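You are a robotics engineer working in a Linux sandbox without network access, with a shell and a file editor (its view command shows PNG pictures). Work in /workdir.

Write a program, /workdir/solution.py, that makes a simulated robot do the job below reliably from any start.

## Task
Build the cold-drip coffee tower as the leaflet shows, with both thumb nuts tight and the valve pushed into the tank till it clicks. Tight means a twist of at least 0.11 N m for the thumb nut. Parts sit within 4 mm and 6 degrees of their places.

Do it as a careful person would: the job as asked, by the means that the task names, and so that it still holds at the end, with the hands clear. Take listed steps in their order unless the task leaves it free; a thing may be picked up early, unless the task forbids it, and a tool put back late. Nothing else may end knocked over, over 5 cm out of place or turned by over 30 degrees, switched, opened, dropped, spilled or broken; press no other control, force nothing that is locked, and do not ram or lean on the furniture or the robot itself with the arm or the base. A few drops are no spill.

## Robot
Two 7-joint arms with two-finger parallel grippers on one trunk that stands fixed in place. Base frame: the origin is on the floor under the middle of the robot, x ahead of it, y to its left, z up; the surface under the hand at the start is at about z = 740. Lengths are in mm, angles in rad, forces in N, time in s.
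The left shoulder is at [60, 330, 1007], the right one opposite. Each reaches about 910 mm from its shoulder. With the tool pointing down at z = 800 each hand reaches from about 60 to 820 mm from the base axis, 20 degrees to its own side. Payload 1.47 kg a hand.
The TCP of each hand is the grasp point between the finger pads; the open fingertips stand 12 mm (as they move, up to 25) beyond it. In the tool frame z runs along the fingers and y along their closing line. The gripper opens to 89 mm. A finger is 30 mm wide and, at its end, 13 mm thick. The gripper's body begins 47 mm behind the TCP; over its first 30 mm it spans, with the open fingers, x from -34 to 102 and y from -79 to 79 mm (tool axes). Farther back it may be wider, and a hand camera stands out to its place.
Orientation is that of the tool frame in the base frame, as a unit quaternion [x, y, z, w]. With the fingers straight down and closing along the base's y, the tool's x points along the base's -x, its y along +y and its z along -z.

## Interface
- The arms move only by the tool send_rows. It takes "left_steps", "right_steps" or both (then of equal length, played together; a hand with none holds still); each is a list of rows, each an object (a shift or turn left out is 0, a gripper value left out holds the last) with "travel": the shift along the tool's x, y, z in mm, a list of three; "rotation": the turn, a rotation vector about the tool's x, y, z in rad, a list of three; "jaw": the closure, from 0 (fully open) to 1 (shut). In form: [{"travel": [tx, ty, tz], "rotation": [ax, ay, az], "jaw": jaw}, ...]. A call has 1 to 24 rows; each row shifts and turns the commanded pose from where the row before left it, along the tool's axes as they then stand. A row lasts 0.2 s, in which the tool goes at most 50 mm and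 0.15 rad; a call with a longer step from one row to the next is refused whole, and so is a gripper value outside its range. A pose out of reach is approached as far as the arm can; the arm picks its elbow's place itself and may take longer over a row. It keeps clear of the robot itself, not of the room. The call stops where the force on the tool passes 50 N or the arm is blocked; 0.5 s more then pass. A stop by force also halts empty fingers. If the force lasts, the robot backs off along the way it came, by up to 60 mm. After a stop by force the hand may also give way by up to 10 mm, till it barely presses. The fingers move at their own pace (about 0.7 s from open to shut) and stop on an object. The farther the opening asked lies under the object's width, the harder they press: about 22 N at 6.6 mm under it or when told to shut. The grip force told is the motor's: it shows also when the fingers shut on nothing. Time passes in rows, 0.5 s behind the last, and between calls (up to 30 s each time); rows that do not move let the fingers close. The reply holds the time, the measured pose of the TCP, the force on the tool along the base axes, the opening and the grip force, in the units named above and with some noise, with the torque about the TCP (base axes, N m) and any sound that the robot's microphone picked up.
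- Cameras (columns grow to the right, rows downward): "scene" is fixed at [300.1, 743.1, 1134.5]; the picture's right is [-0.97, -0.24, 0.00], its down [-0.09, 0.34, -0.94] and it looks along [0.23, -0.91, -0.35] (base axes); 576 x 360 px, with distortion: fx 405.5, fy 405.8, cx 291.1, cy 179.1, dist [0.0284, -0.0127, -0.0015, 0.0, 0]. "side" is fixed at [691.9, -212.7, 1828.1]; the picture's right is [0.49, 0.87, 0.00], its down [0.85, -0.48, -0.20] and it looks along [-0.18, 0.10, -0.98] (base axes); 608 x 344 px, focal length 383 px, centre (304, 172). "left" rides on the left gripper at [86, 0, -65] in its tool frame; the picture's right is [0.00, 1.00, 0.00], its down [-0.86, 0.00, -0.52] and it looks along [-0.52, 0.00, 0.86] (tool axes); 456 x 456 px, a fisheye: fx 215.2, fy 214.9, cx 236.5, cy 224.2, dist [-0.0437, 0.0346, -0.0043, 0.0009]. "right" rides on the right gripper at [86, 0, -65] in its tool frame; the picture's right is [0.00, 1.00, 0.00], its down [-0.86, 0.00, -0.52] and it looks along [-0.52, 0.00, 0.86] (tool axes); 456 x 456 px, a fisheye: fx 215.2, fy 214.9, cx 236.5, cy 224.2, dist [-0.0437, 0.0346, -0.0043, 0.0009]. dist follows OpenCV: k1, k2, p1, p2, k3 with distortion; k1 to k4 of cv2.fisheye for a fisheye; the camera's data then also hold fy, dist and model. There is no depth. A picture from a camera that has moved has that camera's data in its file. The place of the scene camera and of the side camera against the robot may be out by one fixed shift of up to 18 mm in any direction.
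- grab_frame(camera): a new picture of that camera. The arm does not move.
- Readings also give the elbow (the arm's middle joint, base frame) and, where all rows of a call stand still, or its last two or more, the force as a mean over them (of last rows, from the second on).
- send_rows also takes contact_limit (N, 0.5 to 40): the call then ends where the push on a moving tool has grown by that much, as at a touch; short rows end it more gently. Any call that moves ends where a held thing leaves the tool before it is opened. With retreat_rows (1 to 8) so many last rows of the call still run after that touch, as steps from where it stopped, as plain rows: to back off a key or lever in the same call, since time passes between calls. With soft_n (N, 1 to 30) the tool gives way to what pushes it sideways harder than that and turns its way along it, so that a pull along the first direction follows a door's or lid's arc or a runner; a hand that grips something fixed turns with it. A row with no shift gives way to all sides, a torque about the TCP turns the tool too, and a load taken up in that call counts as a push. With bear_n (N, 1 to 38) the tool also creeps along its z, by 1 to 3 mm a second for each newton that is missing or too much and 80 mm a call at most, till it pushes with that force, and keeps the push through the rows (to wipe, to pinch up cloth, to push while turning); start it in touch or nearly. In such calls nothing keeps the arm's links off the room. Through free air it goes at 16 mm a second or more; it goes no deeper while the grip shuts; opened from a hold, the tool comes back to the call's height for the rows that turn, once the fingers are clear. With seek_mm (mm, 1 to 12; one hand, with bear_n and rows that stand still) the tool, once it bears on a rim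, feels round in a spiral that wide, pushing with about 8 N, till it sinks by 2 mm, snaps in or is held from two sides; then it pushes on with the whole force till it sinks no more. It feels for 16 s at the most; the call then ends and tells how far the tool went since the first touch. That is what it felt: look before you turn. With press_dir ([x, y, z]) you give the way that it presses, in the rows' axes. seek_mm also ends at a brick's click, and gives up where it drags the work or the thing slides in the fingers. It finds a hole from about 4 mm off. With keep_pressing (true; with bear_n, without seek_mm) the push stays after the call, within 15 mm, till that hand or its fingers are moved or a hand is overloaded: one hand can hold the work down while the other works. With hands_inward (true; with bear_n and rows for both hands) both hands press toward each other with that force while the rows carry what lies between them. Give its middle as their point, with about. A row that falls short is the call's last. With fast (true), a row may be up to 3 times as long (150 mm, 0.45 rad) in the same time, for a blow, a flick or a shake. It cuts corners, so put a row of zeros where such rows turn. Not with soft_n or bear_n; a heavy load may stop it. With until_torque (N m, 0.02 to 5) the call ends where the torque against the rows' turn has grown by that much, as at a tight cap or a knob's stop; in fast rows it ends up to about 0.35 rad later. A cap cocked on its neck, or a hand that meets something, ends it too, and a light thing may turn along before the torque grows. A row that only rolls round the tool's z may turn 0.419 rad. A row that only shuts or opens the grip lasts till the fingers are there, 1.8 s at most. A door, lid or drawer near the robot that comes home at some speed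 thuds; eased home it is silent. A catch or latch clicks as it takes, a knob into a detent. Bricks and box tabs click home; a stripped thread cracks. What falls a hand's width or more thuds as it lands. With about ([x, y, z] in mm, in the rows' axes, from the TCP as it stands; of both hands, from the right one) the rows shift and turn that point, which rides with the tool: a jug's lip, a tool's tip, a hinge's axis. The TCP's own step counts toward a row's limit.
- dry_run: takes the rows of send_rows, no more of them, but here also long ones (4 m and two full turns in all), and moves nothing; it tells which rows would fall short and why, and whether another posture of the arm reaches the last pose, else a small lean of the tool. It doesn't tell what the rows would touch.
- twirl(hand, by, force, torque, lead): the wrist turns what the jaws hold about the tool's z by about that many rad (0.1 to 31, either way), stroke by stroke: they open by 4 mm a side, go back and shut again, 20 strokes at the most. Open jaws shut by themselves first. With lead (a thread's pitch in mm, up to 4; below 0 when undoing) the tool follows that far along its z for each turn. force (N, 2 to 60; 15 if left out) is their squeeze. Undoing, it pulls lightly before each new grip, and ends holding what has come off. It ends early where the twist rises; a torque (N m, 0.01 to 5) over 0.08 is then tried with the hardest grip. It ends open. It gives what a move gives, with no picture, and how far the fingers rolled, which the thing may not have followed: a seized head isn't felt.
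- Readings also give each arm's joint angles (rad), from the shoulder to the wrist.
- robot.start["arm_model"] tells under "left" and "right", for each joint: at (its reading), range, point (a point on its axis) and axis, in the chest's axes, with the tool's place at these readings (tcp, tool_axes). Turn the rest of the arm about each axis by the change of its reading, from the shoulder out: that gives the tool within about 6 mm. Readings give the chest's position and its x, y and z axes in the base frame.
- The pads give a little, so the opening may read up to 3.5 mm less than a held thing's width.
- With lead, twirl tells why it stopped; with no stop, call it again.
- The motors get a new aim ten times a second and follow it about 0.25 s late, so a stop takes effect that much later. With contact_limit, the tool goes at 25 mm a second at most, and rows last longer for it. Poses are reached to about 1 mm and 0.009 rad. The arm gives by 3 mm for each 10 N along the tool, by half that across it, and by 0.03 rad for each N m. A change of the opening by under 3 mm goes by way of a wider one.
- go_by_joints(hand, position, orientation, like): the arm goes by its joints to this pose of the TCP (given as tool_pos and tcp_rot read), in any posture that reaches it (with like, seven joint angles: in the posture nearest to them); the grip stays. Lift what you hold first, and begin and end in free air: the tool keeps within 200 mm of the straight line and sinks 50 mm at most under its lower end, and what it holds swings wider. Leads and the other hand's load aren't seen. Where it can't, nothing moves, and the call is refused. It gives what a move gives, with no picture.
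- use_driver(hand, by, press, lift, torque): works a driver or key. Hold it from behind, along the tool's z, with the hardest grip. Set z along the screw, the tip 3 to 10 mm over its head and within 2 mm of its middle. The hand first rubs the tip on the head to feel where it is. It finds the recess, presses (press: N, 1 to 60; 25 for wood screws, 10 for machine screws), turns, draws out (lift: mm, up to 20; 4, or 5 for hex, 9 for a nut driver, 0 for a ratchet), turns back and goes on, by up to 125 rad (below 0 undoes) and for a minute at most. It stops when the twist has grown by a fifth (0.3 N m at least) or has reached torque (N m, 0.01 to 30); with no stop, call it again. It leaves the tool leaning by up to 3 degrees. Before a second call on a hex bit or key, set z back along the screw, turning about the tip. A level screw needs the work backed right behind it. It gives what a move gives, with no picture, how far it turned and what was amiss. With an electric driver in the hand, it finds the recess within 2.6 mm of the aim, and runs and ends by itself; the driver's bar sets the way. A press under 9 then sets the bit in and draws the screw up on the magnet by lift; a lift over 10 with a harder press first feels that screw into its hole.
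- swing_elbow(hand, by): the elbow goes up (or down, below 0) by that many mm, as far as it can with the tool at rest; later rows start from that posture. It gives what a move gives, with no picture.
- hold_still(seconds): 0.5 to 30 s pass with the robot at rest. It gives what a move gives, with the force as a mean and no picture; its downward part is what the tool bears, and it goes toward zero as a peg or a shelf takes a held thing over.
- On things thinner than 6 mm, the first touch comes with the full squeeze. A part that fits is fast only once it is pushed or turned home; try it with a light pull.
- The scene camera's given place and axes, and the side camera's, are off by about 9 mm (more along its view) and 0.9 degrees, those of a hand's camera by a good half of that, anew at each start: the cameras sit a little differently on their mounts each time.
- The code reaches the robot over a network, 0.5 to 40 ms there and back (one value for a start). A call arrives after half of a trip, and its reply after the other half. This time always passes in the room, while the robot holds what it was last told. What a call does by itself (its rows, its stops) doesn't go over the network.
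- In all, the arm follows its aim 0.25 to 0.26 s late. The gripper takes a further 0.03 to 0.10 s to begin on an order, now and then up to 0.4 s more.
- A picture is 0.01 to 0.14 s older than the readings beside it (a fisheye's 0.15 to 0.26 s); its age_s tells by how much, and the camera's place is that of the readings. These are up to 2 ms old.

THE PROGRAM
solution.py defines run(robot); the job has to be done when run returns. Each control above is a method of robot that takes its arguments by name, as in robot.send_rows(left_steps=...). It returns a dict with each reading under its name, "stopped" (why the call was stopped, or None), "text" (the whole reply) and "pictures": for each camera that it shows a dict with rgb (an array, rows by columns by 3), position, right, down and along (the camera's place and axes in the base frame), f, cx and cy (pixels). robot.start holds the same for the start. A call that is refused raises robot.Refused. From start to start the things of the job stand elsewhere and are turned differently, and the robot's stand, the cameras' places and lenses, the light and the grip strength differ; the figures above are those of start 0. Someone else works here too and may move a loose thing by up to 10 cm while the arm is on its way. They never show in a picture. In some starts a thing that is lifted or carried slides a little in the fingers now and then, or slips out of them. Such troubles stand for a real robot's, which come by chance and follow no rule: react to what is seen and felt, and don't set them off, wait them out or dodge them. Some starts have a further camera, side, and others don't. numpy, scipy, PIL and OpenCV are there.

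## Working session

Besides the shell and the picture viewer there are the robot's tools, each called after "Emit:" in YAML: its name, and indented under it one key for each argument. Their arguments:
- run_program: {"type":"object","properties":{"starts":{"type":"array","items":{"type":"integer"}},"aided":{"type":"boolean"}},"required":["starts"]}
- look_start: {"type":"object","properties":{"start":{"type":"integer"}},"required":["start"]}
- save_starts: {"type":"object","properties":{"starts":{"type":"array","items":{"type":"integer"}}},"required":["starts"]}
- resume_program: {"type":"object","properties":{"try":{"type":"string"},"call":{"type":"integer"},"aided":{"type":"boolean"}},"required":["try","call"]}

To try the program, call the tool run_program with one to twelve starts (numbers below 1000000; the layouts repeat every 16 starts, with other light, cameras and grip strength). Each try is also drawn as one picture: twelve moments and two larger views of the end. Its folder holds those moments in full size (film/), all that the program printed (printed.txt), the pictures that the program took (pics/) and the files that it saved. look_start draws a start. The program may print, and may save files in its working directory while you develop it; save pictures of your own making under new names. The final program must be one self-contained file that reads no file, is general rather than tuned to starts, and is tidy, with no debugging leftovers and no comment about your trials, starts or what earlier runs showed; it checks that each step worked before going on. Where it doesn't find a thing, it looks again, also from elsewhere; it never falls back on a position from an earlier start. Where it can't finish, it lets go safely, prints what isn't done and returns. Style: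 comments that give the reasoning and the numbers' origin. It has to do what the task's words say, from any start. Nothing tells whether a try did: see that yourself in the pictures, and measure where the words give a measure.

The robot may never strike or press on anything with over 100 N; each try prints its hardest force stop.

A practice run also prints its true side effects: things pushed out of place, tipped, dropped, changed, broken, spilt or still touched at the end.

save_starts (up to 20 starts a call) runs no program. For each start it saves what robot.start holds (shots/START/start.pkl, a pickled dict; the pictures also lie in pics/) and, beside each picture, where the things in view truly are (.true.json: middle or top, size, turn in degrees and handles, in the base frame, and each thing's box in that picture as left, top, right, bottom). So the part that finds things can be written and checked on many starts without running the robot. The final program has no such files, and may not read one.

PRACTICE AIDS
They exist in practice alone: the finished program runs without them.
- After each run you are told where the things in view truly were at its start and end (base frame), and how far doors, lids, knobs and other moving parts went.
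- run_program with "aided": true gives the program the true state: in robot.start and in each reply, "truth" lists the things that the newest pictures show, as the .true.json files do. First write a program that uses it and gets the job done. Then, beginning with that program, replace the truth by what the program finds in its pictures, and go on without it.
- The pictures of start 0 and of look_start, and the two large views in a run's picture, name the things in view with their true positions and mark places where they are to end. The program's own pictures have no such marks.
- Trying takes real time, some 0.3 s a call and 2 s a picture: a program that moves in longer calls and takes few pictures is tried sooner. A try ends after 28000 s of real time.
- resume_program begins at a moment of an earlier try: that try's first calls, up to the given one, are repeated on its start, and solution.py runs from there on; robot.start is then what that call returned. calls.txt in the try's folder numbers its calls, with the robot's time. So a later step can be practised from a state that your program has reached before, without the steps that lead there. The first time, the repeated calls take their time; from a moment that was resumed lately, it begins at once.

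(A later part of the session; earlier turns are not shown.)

```bash
cd /workdir; cat src/45_plan.py; cat src/40_world.py
```

```text
# ------------------------------------------------------------------ holds, and the ways to and from them

GATE_ROOM = TRAVEL_ROOM + 2
TAKING, LEAVING = 13.0, 7.0     # by how many mm the fingers stand wider than a thing that they come to, or leave
GIVE = 2.5                      # by how many mm the fingertips come closer than the width of what they squeeze
SLANTS = ((0,), (15, -15, 30, -30), (45, -45, 60, -60), (75, -75, 90, -90, 105, -105, 120, -120, 135, -135),
          (150, -150, 165, -165, 180))


def hand(gap):
    """The whole hand as balls; its body is made 2 mm fatter, as it is known less well than the fingers."""
    fingers, body = hand_balls(min(gap, JAW_OPEN))
    return np.vstack([fingers, body + [0, 0, 0, 2]])


def room_from(kind, holds, balls):
    """Clearance between a thing and balls that ride on some poses in its frame."""
    return (kind.distance(carry(holds, balls[:, :3])) - balls[:, 3]).min(-1)


@functools.cache
def holds_of(kind, slant):
    """Tool poses in a kind's frame that grip its waist, pitched by slant degrees; the best come first.

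    Returns them with their merits, and with the number of the upright line that each has its fingertips on.
    """
    waist, tip = kind.waist, finger_tip(kind.width)
    half = waist.half[2]
    # Rolled by 11 degrees, the pads meet a shelf's diagonal squarely; that adds 40 mm of reach, but it may tip.
    lines = np.array(list(itertools.product((0, 5, -5, 9, -9, 15, -15), (0,)) if kind.round
                          else itertools.product((0, 8, -8, 16, -16, 26, -26, 44, -44, 64, -64), (0, 0.19, -0.19))))
    heights = np.arange(max(-half - 5.5, half - 38), half + 10, 1.0 if half < 10 else 2.0)
    line = np.repeat(np.arange(len(lines)), len(heights))
    (x, roll), z = lines[line].T, np.tile(heights, len(lines))
    holds = (pose(waist.centre, np.outer(roll, [1, 0, 0])) @ pose(np.c_[x, 0 * x, z])
             @ pitch(math.radians(slant)) @ TOOL_DOWN @ pose([0, 0, -tip]))
    # The pads, 30 by 38 mm, touch the waist along a line on either side; cover is the length of it in mm.
    touch = np.array([(0, side * waist.half[1], up) for side in (-1, 1) for up in np.arange(0.25 - half, half, 0.5)])
    touch = waist.centre + touch + np.outer(x * (not kind.round), [1, 0, 0])[:, None]
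    across, _, along = np.moveaxis(carry(inverse(holds), touch), -1, 0)
    on_pad = (np.abs(across) < 14) & (along < tip) & (along > tip - 36)
    cover = on_pad.reshape(len(holds), 2, -1).sum(2).min(1) / 2
    aside, depth = ((part * on_pad).sum(1) / (on_pad.sum(1) + 1e-9) for part in (across, tip - along))
    # A hold should outlast a small slide, so the first 16 mm of cover count most, and 9 mm of pad beyond it.
    merits = (np.minimum(cover, 16) + 0.2 * cover + 0.6 * np.minimum(depth, 9) - 0.25 * np.abs(aside)
              - 0.12 * np.abs(x) - 0.08 * abs(slant) - 50 * np.abs(roll))
    good = np.flatnonzero((cover >= 6) & (room_from(kind, holds, hand(kind.width + 5)) > 1.5))
    good = good[np.argsort(-merits[good])]
    return holds[good], merits[good], line[good]


def turns_of(kind, frame):
    """The poses in which a thing looks the same as in one; one of them has its y level."""
    if not kind.round:
        return frame @ spin(np.array([0, math.pi]))
    axis = frame[:3, 2]
    first = math.atan2(axis[1], axis[0]) if lean_of(frame) > 3 else 0.0
    return along_axis(frame[:3, 3], axis) @ spin(first + np.arange(24) * math.pi / 12)


class Visit:
    """How an arm takes or leaves a thing: the tool's pose there, and the two gates at which free travel ends.

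    The empty gate lies back along the fingers, the loaded one straight above. Each has its posture.
    """

    def __init__(self, arm, hold, tools, postures, cost):
        self.arm, self.hold, self.cost, self.merit = arm, hold, cost, 0.0
        self.empty, self.tool, self.loaded = tools
        self.empty_posture, _, self.loaded_posture = postures


def best_visit(world, arm, thing, frames, hold, spare, slack=0.0):
    """The best visit to a thing that is, or is to be, in one of some poses; None if none is free and in reach.

    slack lessens the room asked for: a hold that has been measured must not fail by a hair.
    """
    kind, skip = thing.kind, (thing,)
    opened, shut = hand(kind.width + spare), hand(kind.width - GIVE)
    frames = frames[arm.stretch(frames @ hold) < REACH]
    frames = frames[world.room_for(frames @ hold, np.vstack([opened, shut]), skip) > 1 - 2 * slack]
    if not len(frames):
        return None
    steps = np.outer(np.arange(0, 280, 10), UP)
    backed, lifted = frames[:, None] @ hold @ pose(-steps), pose(steps) @ frames[:, None]
    # Empty hands travel wide open, so a gate has room for that too.
    both = np.vstack([opened, hand(JAW_OPEN)])
    out, up = world.room_for(backed, opened, skip), world.room_for(lifted @ hold, shut, skip)
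    gates = [np.minimum(world.room_for(backed, both, skip), room_from(kind, hold @ pose(-steps), both)),
             np.minimum(up, world.room_for(lifted, kind.balls(np.eye(4)), skip))]
    back, rise = ((room >= GATE_ROOM).argmax(1) for room in gates)
    # At the first step the fingertips may be just above what the thing stands on; from then on it's sideways room.
    room = np.array([min(out[i, 1:back[i] + 2].min(), up[i, 1:rise[i] + 2].min()) for i in range(len(frames))])
    each = np.arange(len(frames))
    tools = np.stack([backed[each, back], frames @ hold, lifted[each, rise] @ hold], 1)
    stretch = arm.stretch(tools).max(1)
    good = np.flatnonzero((back > 0) & (rise > 0) & (room > 2.5 - slack) & (stretch < REACH - 3 + 3 * slack))
    if not len(good):
        return None
    tools, postures, sound, seeds, elbow_room = tools[good], [], True, None, np.inf
    for stage in range(3):
        seeds, reached = arm.solve(tools[:, stage], seeds)
        elbow_room = np.minimum(elbow_room, world.clearance(*arm.link_balls(*arm.forward(seeds)[1:]), skip))
        sound = sound & reached & (elbow_room > GATE_ROOM - 2 * slack)
        postures.append(seeds)
    postures = np.stack(postures, 1)
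    # A board's edge is known to 2 or 3 mm only, so the fingertips should have room even if they were 4 mm fatter.
    fatter = opened + np.sign(opened) * [4, 4, 0, 0]
    foot_room = world.room_for(shifted(tools[:, 1], 3 * UP), fatter, skip)
    # Room counts most; then come a wrist far from its stop, a bent arm, an upright tool and a short way.
    costs = (-np.minimum(room[good], 8) + 1.5 * np.maximum(3 - foot_room, 0) + 0.15 * np.maximum(45 - elbow_room, 0)
             + 8 * np.maximum(np.abs(postures[..., 6]).max(1) - 2.2, 0)
             + 0.1 * np.maximum(stretch[good] - 605, 0) + 3 * tools[:, 1, 2, 2]
             + np.abs(postures[:, 1] - arm.joints)[:, 3:].max(1) + np.where(sound, 0, np.inf))
    for dead_end, turn in itertools.product(world.dead_ends, (0, math.pi)):
        costs += 12 * np.exp(-sweep(tools[:, 1], dead_end @ spin(turn)) / 20)
    best = costs.argmin()
    return Visit(arm, hold, tools[best], postures[best], costs[best]) if sound[best] else None


def plan_carry(world, arms, thing, place, slants=SLANTS[:4]):
    """The visit that takes a thing up in such a way that the same arm can put it in a place; None if there is none."""
    kind = thing.kind
    ends = (turns_of(kind, thing.pose), TAKING), (turns_of(kind, place), LEAVING)
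    for tier in slants:
        options = []
        for slant, arm in itertools.product(tier, arms):
            holds, merits, lines = holds_of(kind, slant)
            # A quick look at the two ends alone sorts out most holds.
            left = np.arange(len(holds))
            for frames, spare in ends:
                tools = frames @ holds[left, None]
                free = arm.stretch(shifted(tools, 20 * UP)) < REACH - 3
                balls = np.vstack([hand(kind.width + spare), hand(kind.width - GIVE)])
                free[free] = world.room_for(tools[free], balls, (thing,)) > 1
                left = left[free.any(1)]
            for i in left[np.sort(np.unique(lines[left], return_index=True)[1])][:3 if kind.round else 8]:
                leave = best_visit(world, arm, thing, ends[1][0], holds[i], LEAVING)
                take = leave and best_visit(world, arm, thing, ends[0][0], holds[i], TAKING)
                if take:
                    # A visit with room and reach to spare costs about -10.
                    take.merit = merits[i] - max(0.0, take.cost + 4)
                    options.append((take.cost + leave.cost - merits[i], take))
        if options:
            return min(options, key=lambda option: option[0])[1]
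    return None


def resting_places(world, arms, thing):
    """Free and level places for a thing to stand upright in; those that both arms reach best come first."""
    kind = thing.kind
    headings = [0.0] if kind.round else np.arange(6) * math.pi / 6
    x, y, z, heading = np.array(list(itertools.product(
        world.front + np.arange(75, 300, 15), np.arange(-360, 361, 15), TABLE + np.array([0, 8]), headings))).T
    places = pose(np.c_[x, y, z], np.outer(heading, UP))
    # Probes 14 mm over its footprint, and a little beyond, must all be just that far from anything.
    footprint = np.unique(np.vstack([kind.skin[:, :2] + 5 * unit(kind.skin[:, :2]), [0, 0]]).round(), axis=0)
    probes = carry(places, np.c_[footprint, np.full(len(footprint), 14)])
    room = world.clearance(probes.reshape(-1, 1, 3), 0.0, (thing,), most=20.0).reshape(len(places), -1)
    places = places[np.abs(room - 14).max(1) < 0.6]
    if kind in SHELVES:
        risers = world.of_kind(SHELF_BOARD)[0].pose @ pose([[x, 0, 20] for x in RISERS], UP * math.pi / 2)
        vacant = world.room_for(shifted(risers, 5 * UP), kind.balls(np.eye(4)), (thing,)) > 4
        places = np.vstack([places, risers[vacant]])
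    tools = shifted(places @ TOOL_DOWN, 40 * UP)
    stretch = np.max([arm.stretch(tools) for arm in arms], 0)
    # With 100 mm of reach to spare an arm can take any hold; from there on room for the hand and a short way count.
    costs = (np.maximum(stretch, REACH - 100) - 2 * world.room_for(tools, hand(JAW_OPEN), (thing,))
             + 0.15 * np.linalg.norm(places[:, :3, 3] - thing.middle, axis=1))
    chosen = []
    for place in places[np.argsort(costs)]:
        if len(chosen) < 8 and all(sweep(place, other) > 50 for other in chosen + [thing.pose]):
            chosen.append(place)
    return chosen


def plan_way(world, arms, thing, seat):
    """How a thing gets to its seat: the visit that takes it up, and the place of a stop on the way; None for none.

    A stop, with a new grip and perhaps the other arm, is worth it where that gives a much better hold.
    """
    kind, origin, lean = thing.kind, thing.pose, lean_of(thing.pose)
    direct = plan_carry(world, arms, thing, seat)
    if direct and (kind not in STEADY or direct.merit > holds_of(kind, 0)[1][0] - 5):
        return direct, None
    stops, least = resting_places(world, arms, thing), direct.merit + 4 if direct else -math.inf
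    for stop in stops[:5 if direct else 8] * (kind in STEADY):
        thing.pose = stop
        onward = plan_carry(world, arms, thing, seat, SLANTS[:2])
        thing.pose = origin
        take = onward and onward.merit > least and plan_carry(world, arms, thing, stop)
        if take and take.merit > least - 4:
            return take, stop
    if direct or not kind.round or lean < 40:
        return direct, None
    # A thing that lies awkwardly is laid down anew, best with its top toward the robot. Close to the table the hand
    # can turn by 105 degrees at most; so one that stands on its head is let go a little past lying, from where it
    # settles on its side or on its foot. Failing that, it is only moved into the open.
    ways = [(heading, lean if lean < 120 else 80) for heading in (-90, 90, 0, 180)] + [(0, lean)] * (lean >= 120)
    for (heading, lean), stop in itertools.product(ways, stops[:3]):
        laid = at_rest(kind, np.array([[*stop[:2, 3], math.radians(heading), 2, math.radians(lean), 0]]), world.things)
        take = (world.room_for(laid, kind.balls(np.eye(4)), (thing,))[0] > 1.5
                and plan_carry(world, arms, thing, laid[0], SLANTS[2:]))
        if take:
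            return take, laid[0]
    return None, None


# ------------------------------------------------------------------ the world and ways through it

TRAVEL_ROOM = 16.0      # mm kept free on fast ways: the arm cuts corners, and far things are known to 3 mm
TRUNK = 140.0           # the bench that carries the arms, and their feet on it, end at this x
ABOVE_LOOSE = 155.0     # a TCP that high passes over the tallest loose thing, the valve of 131 mm in its holder


class World:
    """The things that have been seen, as obstacles over the table."""

    def __init__(self, things=()):
        self.things = list(things)
        self.front = 0.0        # x of the boards' near edges; the table ends just before them
        self.dead_ends = []     # tool poses at which a grasp has failed

    def of_kind(self, *kinds):
        return [thing for thing in self.things if thing.kind in kinds]

    def clearance(self, centres, radii, skip=(), most=60.0):
        """The least distance of each set of balls (n x k x 3) from the table and the things."""
        radii = np.broadcast_to(radii, centres.shape[:2])
        lows, highs = (np.moveaxis(centres, 2, 0) + sign * radii for sign in (-1, 1))
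        low, high = lows.min(2), highs.max(2)
        best = np.minimum(low[2] - TABLE, most)
        for thing in self.things:
            # Only such balls count as are nearer to the thing's box than to anything so far.
            corners, margin = carry(thing.pose, thing.kind.skin)[..., None], np.maximum(best, 0)
            least, greatest = corners.min(0) - margin, corners.max(0) + margin
            sets = np.flatnonzero(((low < greatest) & (high > least)).all(0))
            if thing not in skip and len(sets):
                near = (lows[:, sets] < greatest[:, sets, None]) & (highs[:, sets] > least[:, sets, None])
                i, j = np.nonzero(near.all(0))
                local = carry(inverse(thing.pose), centres[sets[i], j])
                np.minimum.at(best, sets[i], thing.kind.distance(local) - radii[sets[i], j])
        return best

    def room_for(self, tools, balls, skip=()):
        """Clearance of balls (x, y, z, radius) that ride on each of some poses; the robot's trunk counts too."""
        flat, rooms = tools.reshape(-1, 4, 4), [[]]
        for i in range(0, len(flat), 600):
            centres = carry(flat[i:i + 600], balls[:, :3])
            trunk = (centres[..., 0] - balls[:, 3]).min(1) - TRUNK
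            rooms.append(np.minimum(self.clearance(centres, balls[:, 3], skip, most=30.0), trunk))
        return np.concatenate(rooms).reshape(tools.shape[:-2])

    def room_for_arm(self, arm, joints):
        """Clearance of the whole arm with its load, in each of some postures."""
        tools, points, axes = arm.forward(joints)
        balls, skip = np.vstack(hand_balls(arm.gap)), ()
        if arm.load:
            balls, skip = np.vstack([balls, arm.load.kind.balls(arm.grip)]), (arm.load,)
        links = self.clearance(*arm.link_balls(points, axes), skip, most=30.0)
        return np.minimum(self.room_for(tools, balls, skip), links)

    def route(self, arm, goal):
        """Postures, joined by straight lines of the joints, that take the arm to a posture unharmed."""
        ends = np.array([arm.joints, goal])
        rooms, tools = self.room_for_arm(arm, ends), arm.forward(ends)[0]

        def free(joints):
            """Which postures have room enough; near a tight end, it need only grow with the way from there."""
            needed = (rooms - 2 + 0.15 * sweep(arm.forward(joints)[0][:, None], tools)).min(1)
            return self.room_for_arm(arm, joints) > np.minimum(needed, TRAVEL_ROOM)

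        plain = apart(*tools) < 120 or not arm.load and tools[:, 2, 3].min() > TABLE + ABOVE_LOOSE
        if plain and self.cheapest_way(arm, ends, np.array([[0, 1]]), free):
            return ends
        for count in (200, 700):
            nodes = self.waypoints(arm, ends, count)
            nodes = np.vstack([ends, nodes[free(nodes)]])
            places = arm.forward(nodes)[0]
            spans = sweep(places[:, None], places[None]) + 40 * np.abs(nodes[:, None] - nodes[None]).max(-1)
            pairs = {(min(i, j), max(i, j)) for i, row in enumerate(spans) for j in np.argsort(row)[1:10]}
            way = self.cheapest_way(arm, nodes, np.array(sorted(pairs | {(0, 1)})), free)
            if way:
                # A second search among the way's own nodes cuts its needless corners.
                nodes = nodes[[0, 1] + way[1:-1]]
                return nodes[self.cheapest_way(arm, nodes, np.transpose(np.triu_indices(len(nodes), 1)), free)]
        raise Setback("there is no free way for the arm")

    @staticmethod
    def waypoints(arm, ends, count):
        """Postures scattered along the line between two end postures, and some straight above these."""
        random = np.random.default_rng(count)
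        places = arm.forward(ends)[0][:, :3, 3]
        along, turned = np.clip(random.uniform(-0.15, 1.15, (2, count, 1)), 0, 1)
        turned = (along + turned * 0.6 - 0.3).clip(0, 1)
        spots = places[0] + along * (places[1] - places[0]) + random.normal(0, 45 + count / 10, (count, 3))
        spots[:, 2] = places[:, 2].min() + random.uniform(0, 1, count) ** 1.7 * (1230 - places[:, 2].min())
        heights = np.multiply.outer(np.arange(25, 330, 25), UP)
        spots = np.vstack([spots, places[0] + heights, places[1] + heights])
        turned = np.vstack([turned, np.repeat([[0.0], [1.0]], len(heights), 0)])
        seeds = ends[0] + turned * (ends[1] - ends[0])
        tools = arm.forward(seeds)[0]
        tools[:, :3, 3] = spots
        joints, sound = arm.solve(tools, seeds)
        return joints[sound]

    def cheapest_way(self, arm, nodes, pairs, free):
        """The best chain of free edges from node 0 to node 1, as node numbers; empty if there is none.

        A load is best carried low and well over the table, where a fall does the least harm.
        An empty hand is best above all loose things, wherever someone may have put them.
        """
        first, last = nodes[pairs[:, 0]], nodes[pairs[:, 1]]
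        ends = [arm.forward(joints)[0] for joints in (first, (first + last) / 2, last)]
        lengths = sweep(ends[0], ends[1]) + sweep(ends[1], ends[2])
        counts = np.ceil(lengths / 18).astype(int) + 1
        edge = np.repeat(np.arange(len(pairs)), counts)
        share = np.concatenate([(np.arange(n) + 0.5) / n for n in counts])[:, None]
        joints = first[edge] + share * (last - first)[edge]
        blocked = np.concatenate([~free(joints[i:i + 1500]) for i in range(0, len(joints), 1500)])
        tools = arm.forward(joints)[0]
        if arm.load:
            load = (tools @ arm.grip)[:, :3, 3]
            risk = 1 + (load[:, 2] - TABLE) / 50 + np.clip(self.front + 70 - load[:, 0], 0, 120) / 10
        else:
            risk = 1 + np.clip(TABLE + ABOVE_LOOSE - tools[:, 2, 3], 0, 50) / 10
        costs = np.bincount(edge, risk) / counts * lengths + 40
        graph = np.zeros((len(nodes), len(nodes)))
        graph[pairs[:, 0], pairs[:, 1]] = costs * (np.bincount(edge, blocked) == 0)
        before = dijkstra(graph, directed=False, indices=1, return_predecessors=True)[1]
        way = [0]
        while way[-1] != 1 and before[0] >= 0:
            way.append(int(before[way[-1]]))
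        return way if before[0] >= 0 else []
```

```bash
cd /workdir; cat src/30_arm.py; cat src/50_scout.py
```

```text
# ------------------------------------------------------------------ the arms

JAW_OPEN = 88.9     # what the opening reads at its widest
REACH = 641.0       # upper arm and forearm add up to 648 mm; the rest is kept for small corrections
TOUCH = 4.0         # N that count as a touch; the force reading scatters by 0.7 N
FALLEN_SHORT = 9.0  # a miss beyond the arm's error of 2 mm at the hand's rim, and its give under a touch or a load
TOOL_DOWN = pitch(math.pi)        # fingers down, camera on the robot's side


def finger_tip(gap):
    """How far the tips stand beyond the TCP: 12 mm when open, and they swing on links of 55 mm."""
    return math.sqrt(55.0 ** 2 - (35.5 - (JAW_OPEN - gap) / 2) ** 2) - 30.0


def hand_balls(gap):
    """The gripper as balls (x, y, z, radius) in the tool frame: (fingers, body).

    The sizes are those of the robot's description, and where that is silent, measured in pictures of the hand.
    """
    tip, fingers, body = finger_tip(gap), [], []
    for side in (-1, 1):
        fingers += [(x, side * (gap / 2 + 3.2), tip - 3 - back, 3.2)
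                    for x in (-12, -4, 4, 12) for back in (0, 8, 16, 24, 32)]
        fingers += [(x, side * (gap / 2 + 7), tip - back, 6.5) for x in (-4, 4) for back in (10, 20, 30)]
        body += [(x, side * (gap / 2 + 12), tip - 46, 11) for x in (-5, 5)]
        body += [(0, side * (gap / 2 + 21), tip - 58, 11), (0, side * 70, -56, 13), (0, side * 68, -74, 15)]
        body += [(x, side * y, -63, 16) for x in (-15, 0, 15) for y in (11, 34)]
        body += [(0, side * 12, -92, 35)]
    body += [(0, 0, -125, 39), (0, 0, -160, 42), (0, 0, -200, 46), (0, 0, -250, 52)]
    body += [(-46, 0, -95, 18), (-46, 0, -110, 18)]                                     # plug box
    body += [(93, 0, -81, 21), (45, 0, -116, 7), (57, 0, -108, 7), (69, 0, -101, 7)]    # camera, bracket
    return np.array(fingers, float), np.array(body, float)


def hand_outline(gap):
    """What the hand's own camera sees of it, as the corners of some boxes in the tool frame."""
    tip, half = finger_tip(gap), gap / 2
    boxes = [((-15, 15), (half, half + 7), (tip - 38, tip)), ((-8, 8), (half, half + 14), (tip - 38, tip - 3)),
             ((-16, 16), (half + 1, half + 24), (tip - 58, tip - 36)),
             ((-20, 20), (half - 8, half + 32), (-75, tip - 52))]
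    # The body comes in strips, since a fisheye bends its long edge.
    boxes += [((-30, 33), (y, y + 12.5), (-110, -47)) for y in np.arange(0, 50, 12.5)]
    return [np.array(list(itertools.product(x, np.multiply(y, side), z))) for x, y, z in boxes for side in (-1, 1)]


class Arm:
    """One arm: its kinematics, its last readings and its plain moves."""

    def __init__(self, robot, side, readings):
        self.robot, self.side, self.readings = robot, side, readings
        model = robot.start["arm_model"][side]
        chest = np.eye(4)
        chest[:3, :3] = np.array(robot.start["chest axes"]).T
        chest[:3, 3] = robot.start["chest position"]
        self.at = np.array(model["at"])
        self.low, self.high = np.array(model["range"]).T
        self.points = carry(chest, np.array(model["point"]))
        self.axes = unit(np.array(model["axis"]) @ chest[:3, :3].T)
        tool = np.eye(4)
        tool[:3, :3] = Rotation.from_matrix(np.array(model["tool_axes"]).T).as_matrix()
        tool[:3, 3] = model["tcp"]
        self.tool_at = chest @ tool
        self.shoulder = self.points[0]
        self.aim = self.tool        # the commanded pose, which rows add to
        self.load = self.grip = None        # the thing held, and its pose in the tool frame
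        self.fallen = None                  # a load that was lost and has not been looked for yet
        self.clicked = False                # whether a catch was heard since this was last reset

    def read(self, name):
        return self.readings[f"{self.side}_{name}"]

    @property
    def tool(self):
        return pose(self.read("tool_pos"), Rotation.from_quat(self.read("tcp_rot")).as_rotvec())

    @property
    def joints(self):
        """The posture. Two sets of angles give the same turn of the shoulder; plans use the one with less roll."""
        joints = np.array(self.read("joint angles"))
        if abs(joints[2]) > math.pi / 2:
            joints[:3] = joints[:3] * [1, -1, 1] + math.copysign(math.pi, joints[2]) * np.array([1, 0, -1])
        return joints

    @property
    def gap(self):
        return self.read("finger_gap")

    def forward(self, joints):
        """Tool poses, and each joint's point and axis, for a stack of postures."""
        count = len(joints)
        turn, shift = np.tile(np.eye(3), (count, 1, 1)), np.zeros((count, 3))
        points, axes = np.empty((count, 7, 3)), np.empty((count, 7, 3))
        for i in range(7):
            points[:, i], axes[:, i] = turn @ self.points[i] + shift, turn @ self.axes[i]
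            cross = np.cross(np.eye(3), self.axes[i])
            angle = (joints[:, i] - self.at[i])[:, None, None]
            turn = turn @ (np.eye(3) + np.sin(angle) * cross + (1 - np.cos(angle)) * (cross @ cross))
            shift = points[:, i] - turn @ self.points[i]
        moved = np.tile(np.eye(4), (count, 1, 1))
        moved[:, :3, :3], moved[:, :3, 3] = turn, shift
        return moved @ self.tool_at, points, axes

    def stretch(self, tools):
        """The least distance of the wrist from the shoulder for some tool poses.

        By the arm's model the wrist lies 247 mm behind the TCP and 76 mm off the tool's axis.
        """
        away = self.shoulder - tools[..., :3, 3] + 247 * tools[..., :3, 2]
        along = np.sum(away * tools[..., :3, 2], -1)
        return np.hypot(np.sqrt(np.sum(away ** 2, -1) - along ** 2) - 76, along)

    def solve(self, tools, seeds=None):
        """Postures for a stack of tool poses, and which of them are sound.

        Without seeds the elbow is drawn upward, away from the things on the table.
        Sound means: reached, off the joint limits, short of full stretch and with the elbow not swung round.
        """
        if seeds is None:
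            away = tools[:, :3, 3] - 150 * tools[:, :3, 2] - self.shoulder
            joints = np.tile([0.0, 0.2, 0.0, 1.8, 0.0, 1.2, 0.0], (len(tools), 1))
            joints[:, 0] = np.arctan2(away[:, 1], away[:, 0]) * np.sign(self.axes[0, 2])
            reached, _, axes = self.forward(joints)
            twist = np.swapaxes(reached[:, :3, :3], 1, 2) @ tools[:, :3, :3]
            joints[:, 6] = (np.arctan2(twist[:, 1, 0] - twist[:, 0, 1], twist[:, 0, 0] + twist[:, 1, 1])
                            * np.sum(axes[:, 6] * reached[:, :3, 2], 1))
            pulls = [0.02] * 12 + [0.002] * 6 + [0.0] * 12
        else:
            joints, pulls = np.array(np.broadcast_to(seeds, (len(tools), 7))), [0.0] * 14
        # Damped least squares, with 300 mm counting as much as 1 rad; the pull draws the rolling joints toward 0.
        liking, roll = np.array([0.0, 0.0, 1.0, 0.0, 0.15, 0.0, 0.1]), joints[:, 2]
        for pull in pulls:
            reached, points, axes = self.forward(joints)
            miss = np.hstack([(tools - reached)[:, :3, 3] / 300, turn_between(reached, tools)])
            rates = np.concatenate([np.cross(axes, reached[:, None, :3, 3] - points) / 300, axes], 2)
            normal = rates @ np.swapaxes(rates, 1, 2) + np.diag(pull * liking + 1e-3)
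            step = np.linalg.solve(normal, rates @ miss[..., None] - (pull * liking * joints)[..., None])[..., 0]
            step *= np.minimum(1, 0.4 / (np.abs(step).max(1, keepdims=True) + 1e-9))
            joints = np.clip(joints + step, self.low + 0.12, self.high - 0.12)
        stretch = np.linalg.norm(points[:, 4] - self.shoulder, axis=1)
        return joints, (np.abs(miss).max(1) < 2e-3) & (stretch < REACH) & (np.abs(joints[:, 2] - roll) < 1.5)

    def link_balls(self, points, axes):
        """Upper arm, forearm and wrist as balls, from the joints' points and axes: (centres, radii)."""
        elbow, wrist = points[:, 3:4], points[:, 4:5]
        straight = elbow + np.array([[0.0], [0.2], [0.4]]) * (wrist - elbow)
        # Pictures from above show the elbow's housing and the forearm bent outward; the arms mirror each other.
        axes = axes * np.sign(self.shoulder[1])
        back, out, radii = np.array([(0, -8, 56), (0, 62, 54), (55, 70, 42), (110, 64, 40), (160, 35, 45)]).T
        bent = wrist + back[:, None] * axes[:, 4:5] + out[:, None] * axes[:, 5:6]
        centres = np.hstack([(self.shoulder + elbow) / 2, elbow + 55 * axes[:, 3:4], straight, bent])
        return centres, np.r_[70.0, 65, 75, 68, 58, radii]

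    def call(self, name, **arguments):
        reply = getattr(self.robot, name)(**arguments)
        self.readings.update(reply)
        self.clicked |= bool(re.search("heard:.*(click|snap)", reply["text"]))
        # The opening reads up to 3.5 mm under the width of what is held.
        if self.load and self.gap < self.load.kind.width - 5:
            self.fallen, self.load, self.aim = self.load, None, self.tool
            self.fallen.pose = self.tool @ self.grip
            raise Slip(f"the {self.fallen.kind.name} has left the fingers")
        return reply

    def play(self, poses, **options):
        """Plays one row to each of some poses."""
        rows, before = [], self.aim
        for after in poses:
            step = inverse(before) @ after
            rows.append({"travel": step[:3, 3].tolist(),
                         "rotation": Rotation.from_matrix(step[:3, :3]).as_rotvec().tolist()})
            before = after
        calls = math.ceil(len(rows) / 24)
        for i in range(calls):
            some = rows[i * len(rows) // calls:(i + 1) * len(rows) // calls]
            reply = self.call("send_rows", **{f"{self.side}_steps": some}, **options)
            if reply["stopped"]:
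                break
        if reply["stopped"] or sweep(self.tool, before) > FALLEN_SHORT:
            self.aim = self.tool        # the robot goes on from where the tool stands
        elif "contact_limit" in options:
            self.aim = before
        else:
            # Each move ends about 0.5 mm and 0.002 rad off at random, so only a part of that miss is taken to last.
            miss = inverse(before) @ self.tool
            self.aim = before @ pose(0.3 * miss[:3, 3], 0.4 * turn_between(np.eye(4), miss))
        return reply

    def line(self, target, step=30.0, **options):
        """Moves the tool straight to a pose, in rows of at most step mm."""
        return self.play(steps_between(self.aim, target, step), **options)

    def feel(self, target, force=TOUCH):
        """Moves the tool slowly toward a pose till the force on it has grown by so much."""
        way = unit((target - self.aim)[:3, 3])
        reply = self.line(target, 4, contact_limit=force)
        if reply["stopped"]:
            # At a touch the commanded pose stays on the line, as far along as the tool got.
            self.aim = shifted(target, way * (way @ (self.tool - target)[:3, 3]))
        return reply

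    def follow(self, postures, target, step):
        """Leads the tool along straight lines of the joints, and at last exactly to the target."""
        poses = []
        for first, last in zip(postures, postures[1:]):
            tools = self.forward(np.linspace(first, last, 101))[0]
            # A row may turn 0.15 rad; the last two rows of a line are half as long, for the corner.
            rows = np.maximum(np.linalg.norm(np.diff(tools[:, :3, 3], axis=0), axis=1) / step,
                              np.linalg.norm(turn_between(tools[:-1], tools[1:]), axis=1) / 0.13)
            rows = np.append(0, np.cumsum(rows + 1e-6))
            count = math.ceil(rows[-1])
            shares = np.interp(np.r_[0.5, 1:count, count - 0.5, count] / count, rows / rows[-1], np.linspace(0, 1, 101))
            poses += list(self.forward(first + shares[:, None] * (last - first))[0])
        poses = steps_between(self.aim, poses[0], step) + poses[1:-1]
        return self.play(poses + steps_between(poses[-1], target, step))

    def raise_elbow(self, joints):
        """Brings an elbow that has sunk back up to its height in a planned posture, with the tool at rest."""
        now, planned = self.forward(np.array([self.joints, joints]))[1][:, 3, 2]
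        if planned > now + 20:
            self.call("swing_elbow", hand=self.side, by=float(planned - now))

    def adopt(self, joints):
        """Takes up a planned posture at the present pose; the tool swings on the way, so it needs free air."""
        try:
            self.call("go_by_joints", hand=self.side, position=self.aim[:3, 3].tolist(), like=joints.tolist(),
                      orientation=Rotation.from_matrix(self.aim[:3, :3]).as_quat().tolist())
        except self.robot.Refused:
            pass        # the posture that it has serves as long as the moves don't fall short
        if sweep(self.tool, self.aim) > FALLEN_SHORT:
            self.aim = self.tool

    def open_to(self, gap):
        closure = float(np.clip(1 - gap / JAW_OPEN, 0, 1))
        return self.call("send_rows", **{f"{self.side}_steps": [{"jaw": closure}]})


# ------------------------------------------------------------------ looking around

def zone(name, *solids):
    """An obstacle that stands for what has not been seen yet."""
    return Thing(Kind(name, solids), pose(TABLE * UP))


# Before the first look: anything up to the height of the stand, and of the leaflet farther back.
UNSEEN = zone("unseen", Slab(900, 1800, 0, 255, GLASS, "top", x=750), Slab(600, 1800, 0, 275, GLASS, x=1050))
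UNSEEN_LOOSE = zone("unseen loose things", Slab(900, 1800, 0, 132, GLASS, "top", x=700))
WHOLE_TABLE = 240, -720, 1000, 720
CAMERA = np.array([86.0, 0.0, -65.0])       # a hand camera's place in the tool frame
LOOSE = VALVE, NUT, NUT, CHAMBER, CARAFE, TANK, LID, SPREADER, FILTER      # the most striking come first


def over(spot, heading, back, height, tilt=0.0):
    """The tool pose that has its camera at a height, back from a spot against a heading, and looking that way."""
    tool = spin(heading) @ pitch(-math.radians(tilt)) @ TOOL_DOWN
    place = np.array([spot[0] - back * math.cos(heading), spot[1] - back * math.sin(heading), height])
    return shifted(tool, place - tool[:3, :3] @ CAMERA)


def around(spot, reach):
    return spot[0] - reach, spot[1] - reach, spot[0] + reach, spot[1] + reach


class Scout:
    """Moves the arms through free air, and keeps the world's things up to date with their cameras.

    The fixed cameras are too far off and too coarse for parts of a few millimetres' play.
    """

    def __init__(self, robot):
        self.robot, self.readings = robot, dict(robot.start)
        self.arms = [Arm(robot, side, self.readings) for side in ("left", "right")]
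        self.cameras = {arm: Camera(robot.start["pictures"][arm.side]) for arm in self.arms}
        self.world = World()
        self.parked = set()
        self.tower = []         # the stand, and the parts that are in place on it
        self.mirages = []       # things that seemed to be somewhere, and at a close look were not

    def go(self, arm, target, posture):
        """Takes an arm to a pose on a free way; the other arm makes room first."""
        for other in self.arms:
            if other is not arm and other not in self.parked:
                self.park(other)
        self.parked.discard(arm)
        self.travel(arm, target, posture)

    def travel(self, arm, target, posture):
        for _ in range(2):
            # A load goes at 125 mm/s, an empty hand at 225 mm/s.
            stopped = arm.follow(self.world.route(arm, posture), target, 25 if arm.load else 45)["stopped"]
            if stopped:
                raise Setback(f"the {arm.side} arm was stopped on its way: {stopped}")
            # The robot picks the elbow's place itself, and may so wind the wrist up or let the elbow sink.
            arm.raise_elbow(posture)
            astray, swing = np.abs(arm.joints - posture)[3:].max() > 0.6, np.linspace(arm.read("joint angles"), posture)
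            if astray and not arm.load and self.room_aloft(arm, swing).min() > 29:
                arm.adopt(posture)
            if sweep(arm.tool, target) < FALLEN_SHORT:
                return
        raise Setback(f"the {arm.side} arm fell short of its goal")

    def room_aloft(self, arm, postures):
        """An arm's clearance in some postures, from the known things and from loose ones anywhere on the table."""
        return np.minimum(self.world.room_for_arm(arm, postures), World([UNSEEN_LOOSE]).room_for_arm(arm, postures))

    def park(self, arm):
        """Takes an arm to its own side and near its shoulder, out of the other's way and higher than the tower."""
        side = np.sign(arm.shoulder[1])
        target = pose([270, side * 470, 1130]) @ spin(side * math.radians(120)) @ TOOL_DOWN
        self.travel(arm, target, arm.solve(target[None])[0][0])
        self.parked.add(arm)

    def view(self, arm):
        # A fisheye's picture is up to 0.26 s old, and the arm takes as long to come to rest.
        arm.call("hold_still", seconds=0.5)
        picture = self.robot.grab_frame(camera=arm.side)["pictures"][arm.side]
        view = View(self.cameras[arm], picture, arm.tool, arm.gap)
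        if view.camera.white is not None:
            view.develop(arm.load and Thing(arm.load.kind, arm.grip))
        return view

    def view_from(self, arm, choices):
        """A view from the first of some poses that is in reach and high over all things, in a list; or none."""
        choices = np.array(choices)
        postures, sound = arm.solve(choices)
        for i in np.flatnonzero(sound & (self.room_aloft(arm, postures) > GATE_ROOM) & (np.abs(postures[:, 6]) < 2.8)):
            self.go(arm, choices[i], postures[i])
            return [self.view(arm)]
        return []

    def bearing(self, spot, arm=None):
        """An arm, if none is given the one nearer to a spot, and the heading from its shoulder there."""
        arm = arm or min(self.arms, key=lambda arm: np.linalg.norm(arm.shoulder[:2] - spot[:2]))
        return arm, math.atan2(spot[1] - arm.shoulder[1], spot[0] - arm.shoulder[0])

    def high_ring(self, spot, arm=None):
        """Six views all round a spot from above everything. Their tilts differ, which the calibration needs."""
        (arm, bearing), views = self.bearing(spot, arm), []
        for heading, tilt, back in zip(range(30, 360, 60), (15, -15, 0, -15, 15, 0), (200, 110, 140, 100, 190, 170)):
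            tool = over(spot, bearing + math.radians(heading), back, 0.0, tilt)
            views += self.view_from(arm, [shifted(tool, (height - tool[2, 3]) * UP) for height in (1060, 1085, 1120)])
        return views

    def low_ring(self, spot, headings=(325, 255, 180, 105, 35)):
        """Views all round a spot from as low as the loose things allow."""
        (arm, bearing), views = self.bearing(spot), []
        changes = sorted(itertools.product((0, -15, 15, -30, 30), (0, -50, 40, -100), (0, 40, 80, 130)),
                         key=lambda change: np.abs(change) @ [1.5, 1, 1])
        for heading in headings:
            views += self.view_from(arm, [over(spot, bearing + math.radians(heading + turn), 130 + back, 975 + up)
                                          for turn, back, up in changes])
        return views

    def boards(self):
        """The middles of the two boards and the spot between them, and the area in which parts may lie."""
        boards = self.world.of_kind(GLASS_BOARD, SHELF_BOARD)
        corners = np.vstack([carry(board.pose, board.kind.skin) for board in boards])
        (near, right, _), (far, left, _) = corners.min(0), corners.max(0)
        return np.linspace(boards[0].middle, boards[1].middle, 3), (near - 50, right - 130, far + 130, left + 130)

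    def survey(self):
        """Calibrates the cameras, and finds first the large things from high up and then the small ones."""
        world = self.world
        for arm in self.arms:
            arm.line(shifted(arm.aim, max(0.0, 1075 - arm.aim[2, 3]) * UP))
        world.things, views = [UNSEEN], []
        # Each arm looks at its half of the table, in the middle of its reach.
        for arm, spot in zip(self.arms, ((530, 150), (530, -300))):
            ring = self.high_ring(np.array(spot))
            self.cameras[arm].calibrate(ring)
            for view in ring:
                view.develop()
            views += ring
        large = []
        for kind in GLASS_BOARD, SHELF_BOARD, STAND, OAK_SHELF, BLACK_SHELF, LEAFLET, TRAY:
            thing = find(kind, views, large, WHOLE_TABLE)
            for spot in (580, -100), (480, 330), (480, -450):
                if not thing and kind is not TRAY:      # the tray stands aside, and only matters where it shows
                    views += self.high_ring(np.array(spot))
                    thing = find(kind, views, large, WHOLE_TABLE)
            if not thing and kind is not TRAY:
                raise Missing(kind)
            large += [thing] if thing else []
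        world.things, self.tower = large, large[2:3]
        # The shelf board looks the same either way round, but for the risers that the shelves hide.
        if carry(inverse(large[1].pose), large[3].middle[None] / 2 + large[4].middle / 2)[0, 0] < 0:
            large[1].pose = large[1].pose @ spin(math.pi)
        for camera in self.cameras.values():
            refine_mount(camera, views, large[:5], large)
        spots, area = self.boards()
        world.front = area[0] + 50
        views += self.low_ring(spots[0]) + self.low_ring(spots[1], (40, 140, 220, 320)) + self.low_ring(spots[2])
        found = [self.take_in(find(kind, views, world.things, area)) for kind in LOOSE]
        for kind, thing in zip(LOOSE, found):
            if not thing:
                self.search(kind)

    def take_in(self, thing):
        self.world.things += [thing] if thing else []
        return thing

    def search(self, kind, near=None):
        """Looks for a thing whose place is unknown: first near a spot, then all over the table and on the shelves."""
        (spots, area), views = self.boards(), []
        rounds = [([near], around(near, 190), CLEAR)] if near is not None else []
        rounds += [(spots + [-50, 0, 0], area, CLEAR), (spots + [110, 0, 0], area, SURE),
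                   (spots * [1, 1.6, 1], WHOLE_TABLE, SURE)]
        for spots, area, least in rounds:
            for spot in spots:
                views += self.low_ring(spot, (340, 290, 215, 145, 70, 20)) if kind.round else self.high_ring(spot)
            thing = find(kind, views, self.world.things, area, least, self.mirages)
            if not thing and kind.round:
                if area is rounds[0][1] and any(part.kind in SHELVES for part in self.tower):
                    views += self.high_ring(self.tower[0].middle)
                finds = (find_on(shelf, kind, views, self.world.things) for shelf in self.world.of_kind(*SHELVES))
                thing = next(filter(None, finds), None)
            if self.take_in(thing):
                return thing
        self.mirages.clear()
        raise Missing(kind)

    def glance(self, arm, thing):
        """Three close views of a thing: from where the hand stands, and from two free places beside that."""
        home, views = arm.aim, [self.view(arm)]
        aside = 100 if arm.load and arm.load.kind in SHELVES else 50        # a shelf has to be looked past
        moves = np.array(list(itertools.product((0, -45), (-aside, 0, aside), (0, -40), (-0.8, 0, 0.8))))
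        choices = home @ pose(moves[:, :3], np.outer(moves[:, 3], UP))
        postures, sound = arm.solve(choices, arm.joints)
        sound &= self.world.room_for_arm(arm, postures) > TRAVEL_ROOM
        # The hand and its load fill the same part of every picture, so the first one tells what they would hide.
        points = carry(thing.pose, thing.kind.edges[:, :3])
        shown = views[0].cells(carry(home @ inverse(choices), points))[2].mean(1)
        eyes, taken = carry(choices, CAMERA[None])[:, 0], [views[0].pose[:3, 3]]
        for _ in range(2):
            novelty = np.linalg.norm(eyes[:, None] - taken, axis=2).min(1)
            worth = sound * (shown + 0.2) * np.minimum(novelty, 75) / np.linalg.norm(eyes - thing.middle, axis=1)
            best = worth.argmax()
            if worth[best] > 0:
                self.go(arm, choices[best], postures[best])
                views.append(self.view(arm))
                taken.append(eyes[best])
        return views

    def confirm(self, thing, views):
        """Whether close views show a loose thing about where it was; if so, its pose is measured anew."""
        mark, seen = find_close(thing, views, [other for other in self.world.things if other is not thing])
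        if mark > SURE:
            thing.pose = seen.pose
        else:
            self.mirages.append(Thing(thing.kind, thing.pose))
        return mark > SURE

    def find_again(self, thing, views=()):
        """Brings up to date the place of a thing that has been moved or has fallen."""
        print(f"Looking for the {thing.kind.name} again.")
        self.world.things.remove(thing)
        area = around(thing.middle, 130)        # it may have been moved by 10 cm, and have toppled
        seen = len(views) > 2 and find(thing.kind, views, self.world.things, area, CLEAR, self.mirages)
        seen = self.take_in(seen) or self.search(thing.kind, thing.middle)
        self.world.things[self.world.things.index(seen)], thing.pose = thing, seen.pose

    def strays(self, views):
        """The loose things of which some views should give a good sight, and show nothing."""
        strays = []
        for thing in self.world.of_kind(*LOOSE, *SHELVES):
            # Good views show seven tenths of it from 330 mm, or all of it from twice as far.
            good = best_views(thing, views, self.world.things, least=0.7 ** 2 / 330)
            if len(good) > 1 and thing not in self.tower:
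                trial = Thing(thing.kind, thing.pose)
                others = [other for other in self.world.things if other is not thing]
                fit([trial], good, others, FLAT)
                # A holder may hide a thing's colour, so its edges alone must fail to match as well.
                if (certainty(trial, good, others, thing.kind.key.colour != PALE) < 0.4 * SURE
                        and certainty(trial, good, others, by_colour=False) < SURE):
                    strays.append(thing)
        return strays

    def check_tower(self, arm, views, host, tower=None):
        """Measures the tower's place anew, and that of one part within its play. Tells if it is about where it was."""
        tower = tower or self.tower
        stand, loose = tower[0], [thing for thing in self.world.things if thing not in tower]
        mark, seen = find_tower(tower, views, loose)
        # Close views show little of it, too little to be believed alone when they say that it has been moved.
        if mark < SURE or sweep(stand.pose, seen.pose) > 7 and len(views) < 4:
            views = self.high_ring(seen.middle if mark > SURE else stand.middle, arm)
            mark, seen = find_tower(tower, views, loose)
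        if mark < SURE:
            raise Setback("the tower isn't to be seen about where it stood")
        stayed, move = sweep(stand.pose, seen.pose) < 12, seen.pose @ inverse(stand.pose)
        for thing in tower:
            thing.pose = move @ thing.pose
        if host is not stand:
            fit([host], views, self.world.things, (1, 1, 0.3, 0.01, 0.01, 0.01), reaches=(1.5, 1.2, 1))
        return stayed

    def check_stand(self):
        stand = self.tower[0]
        self.check_tower(None, self.high_ring(stand.middle), stand)
```

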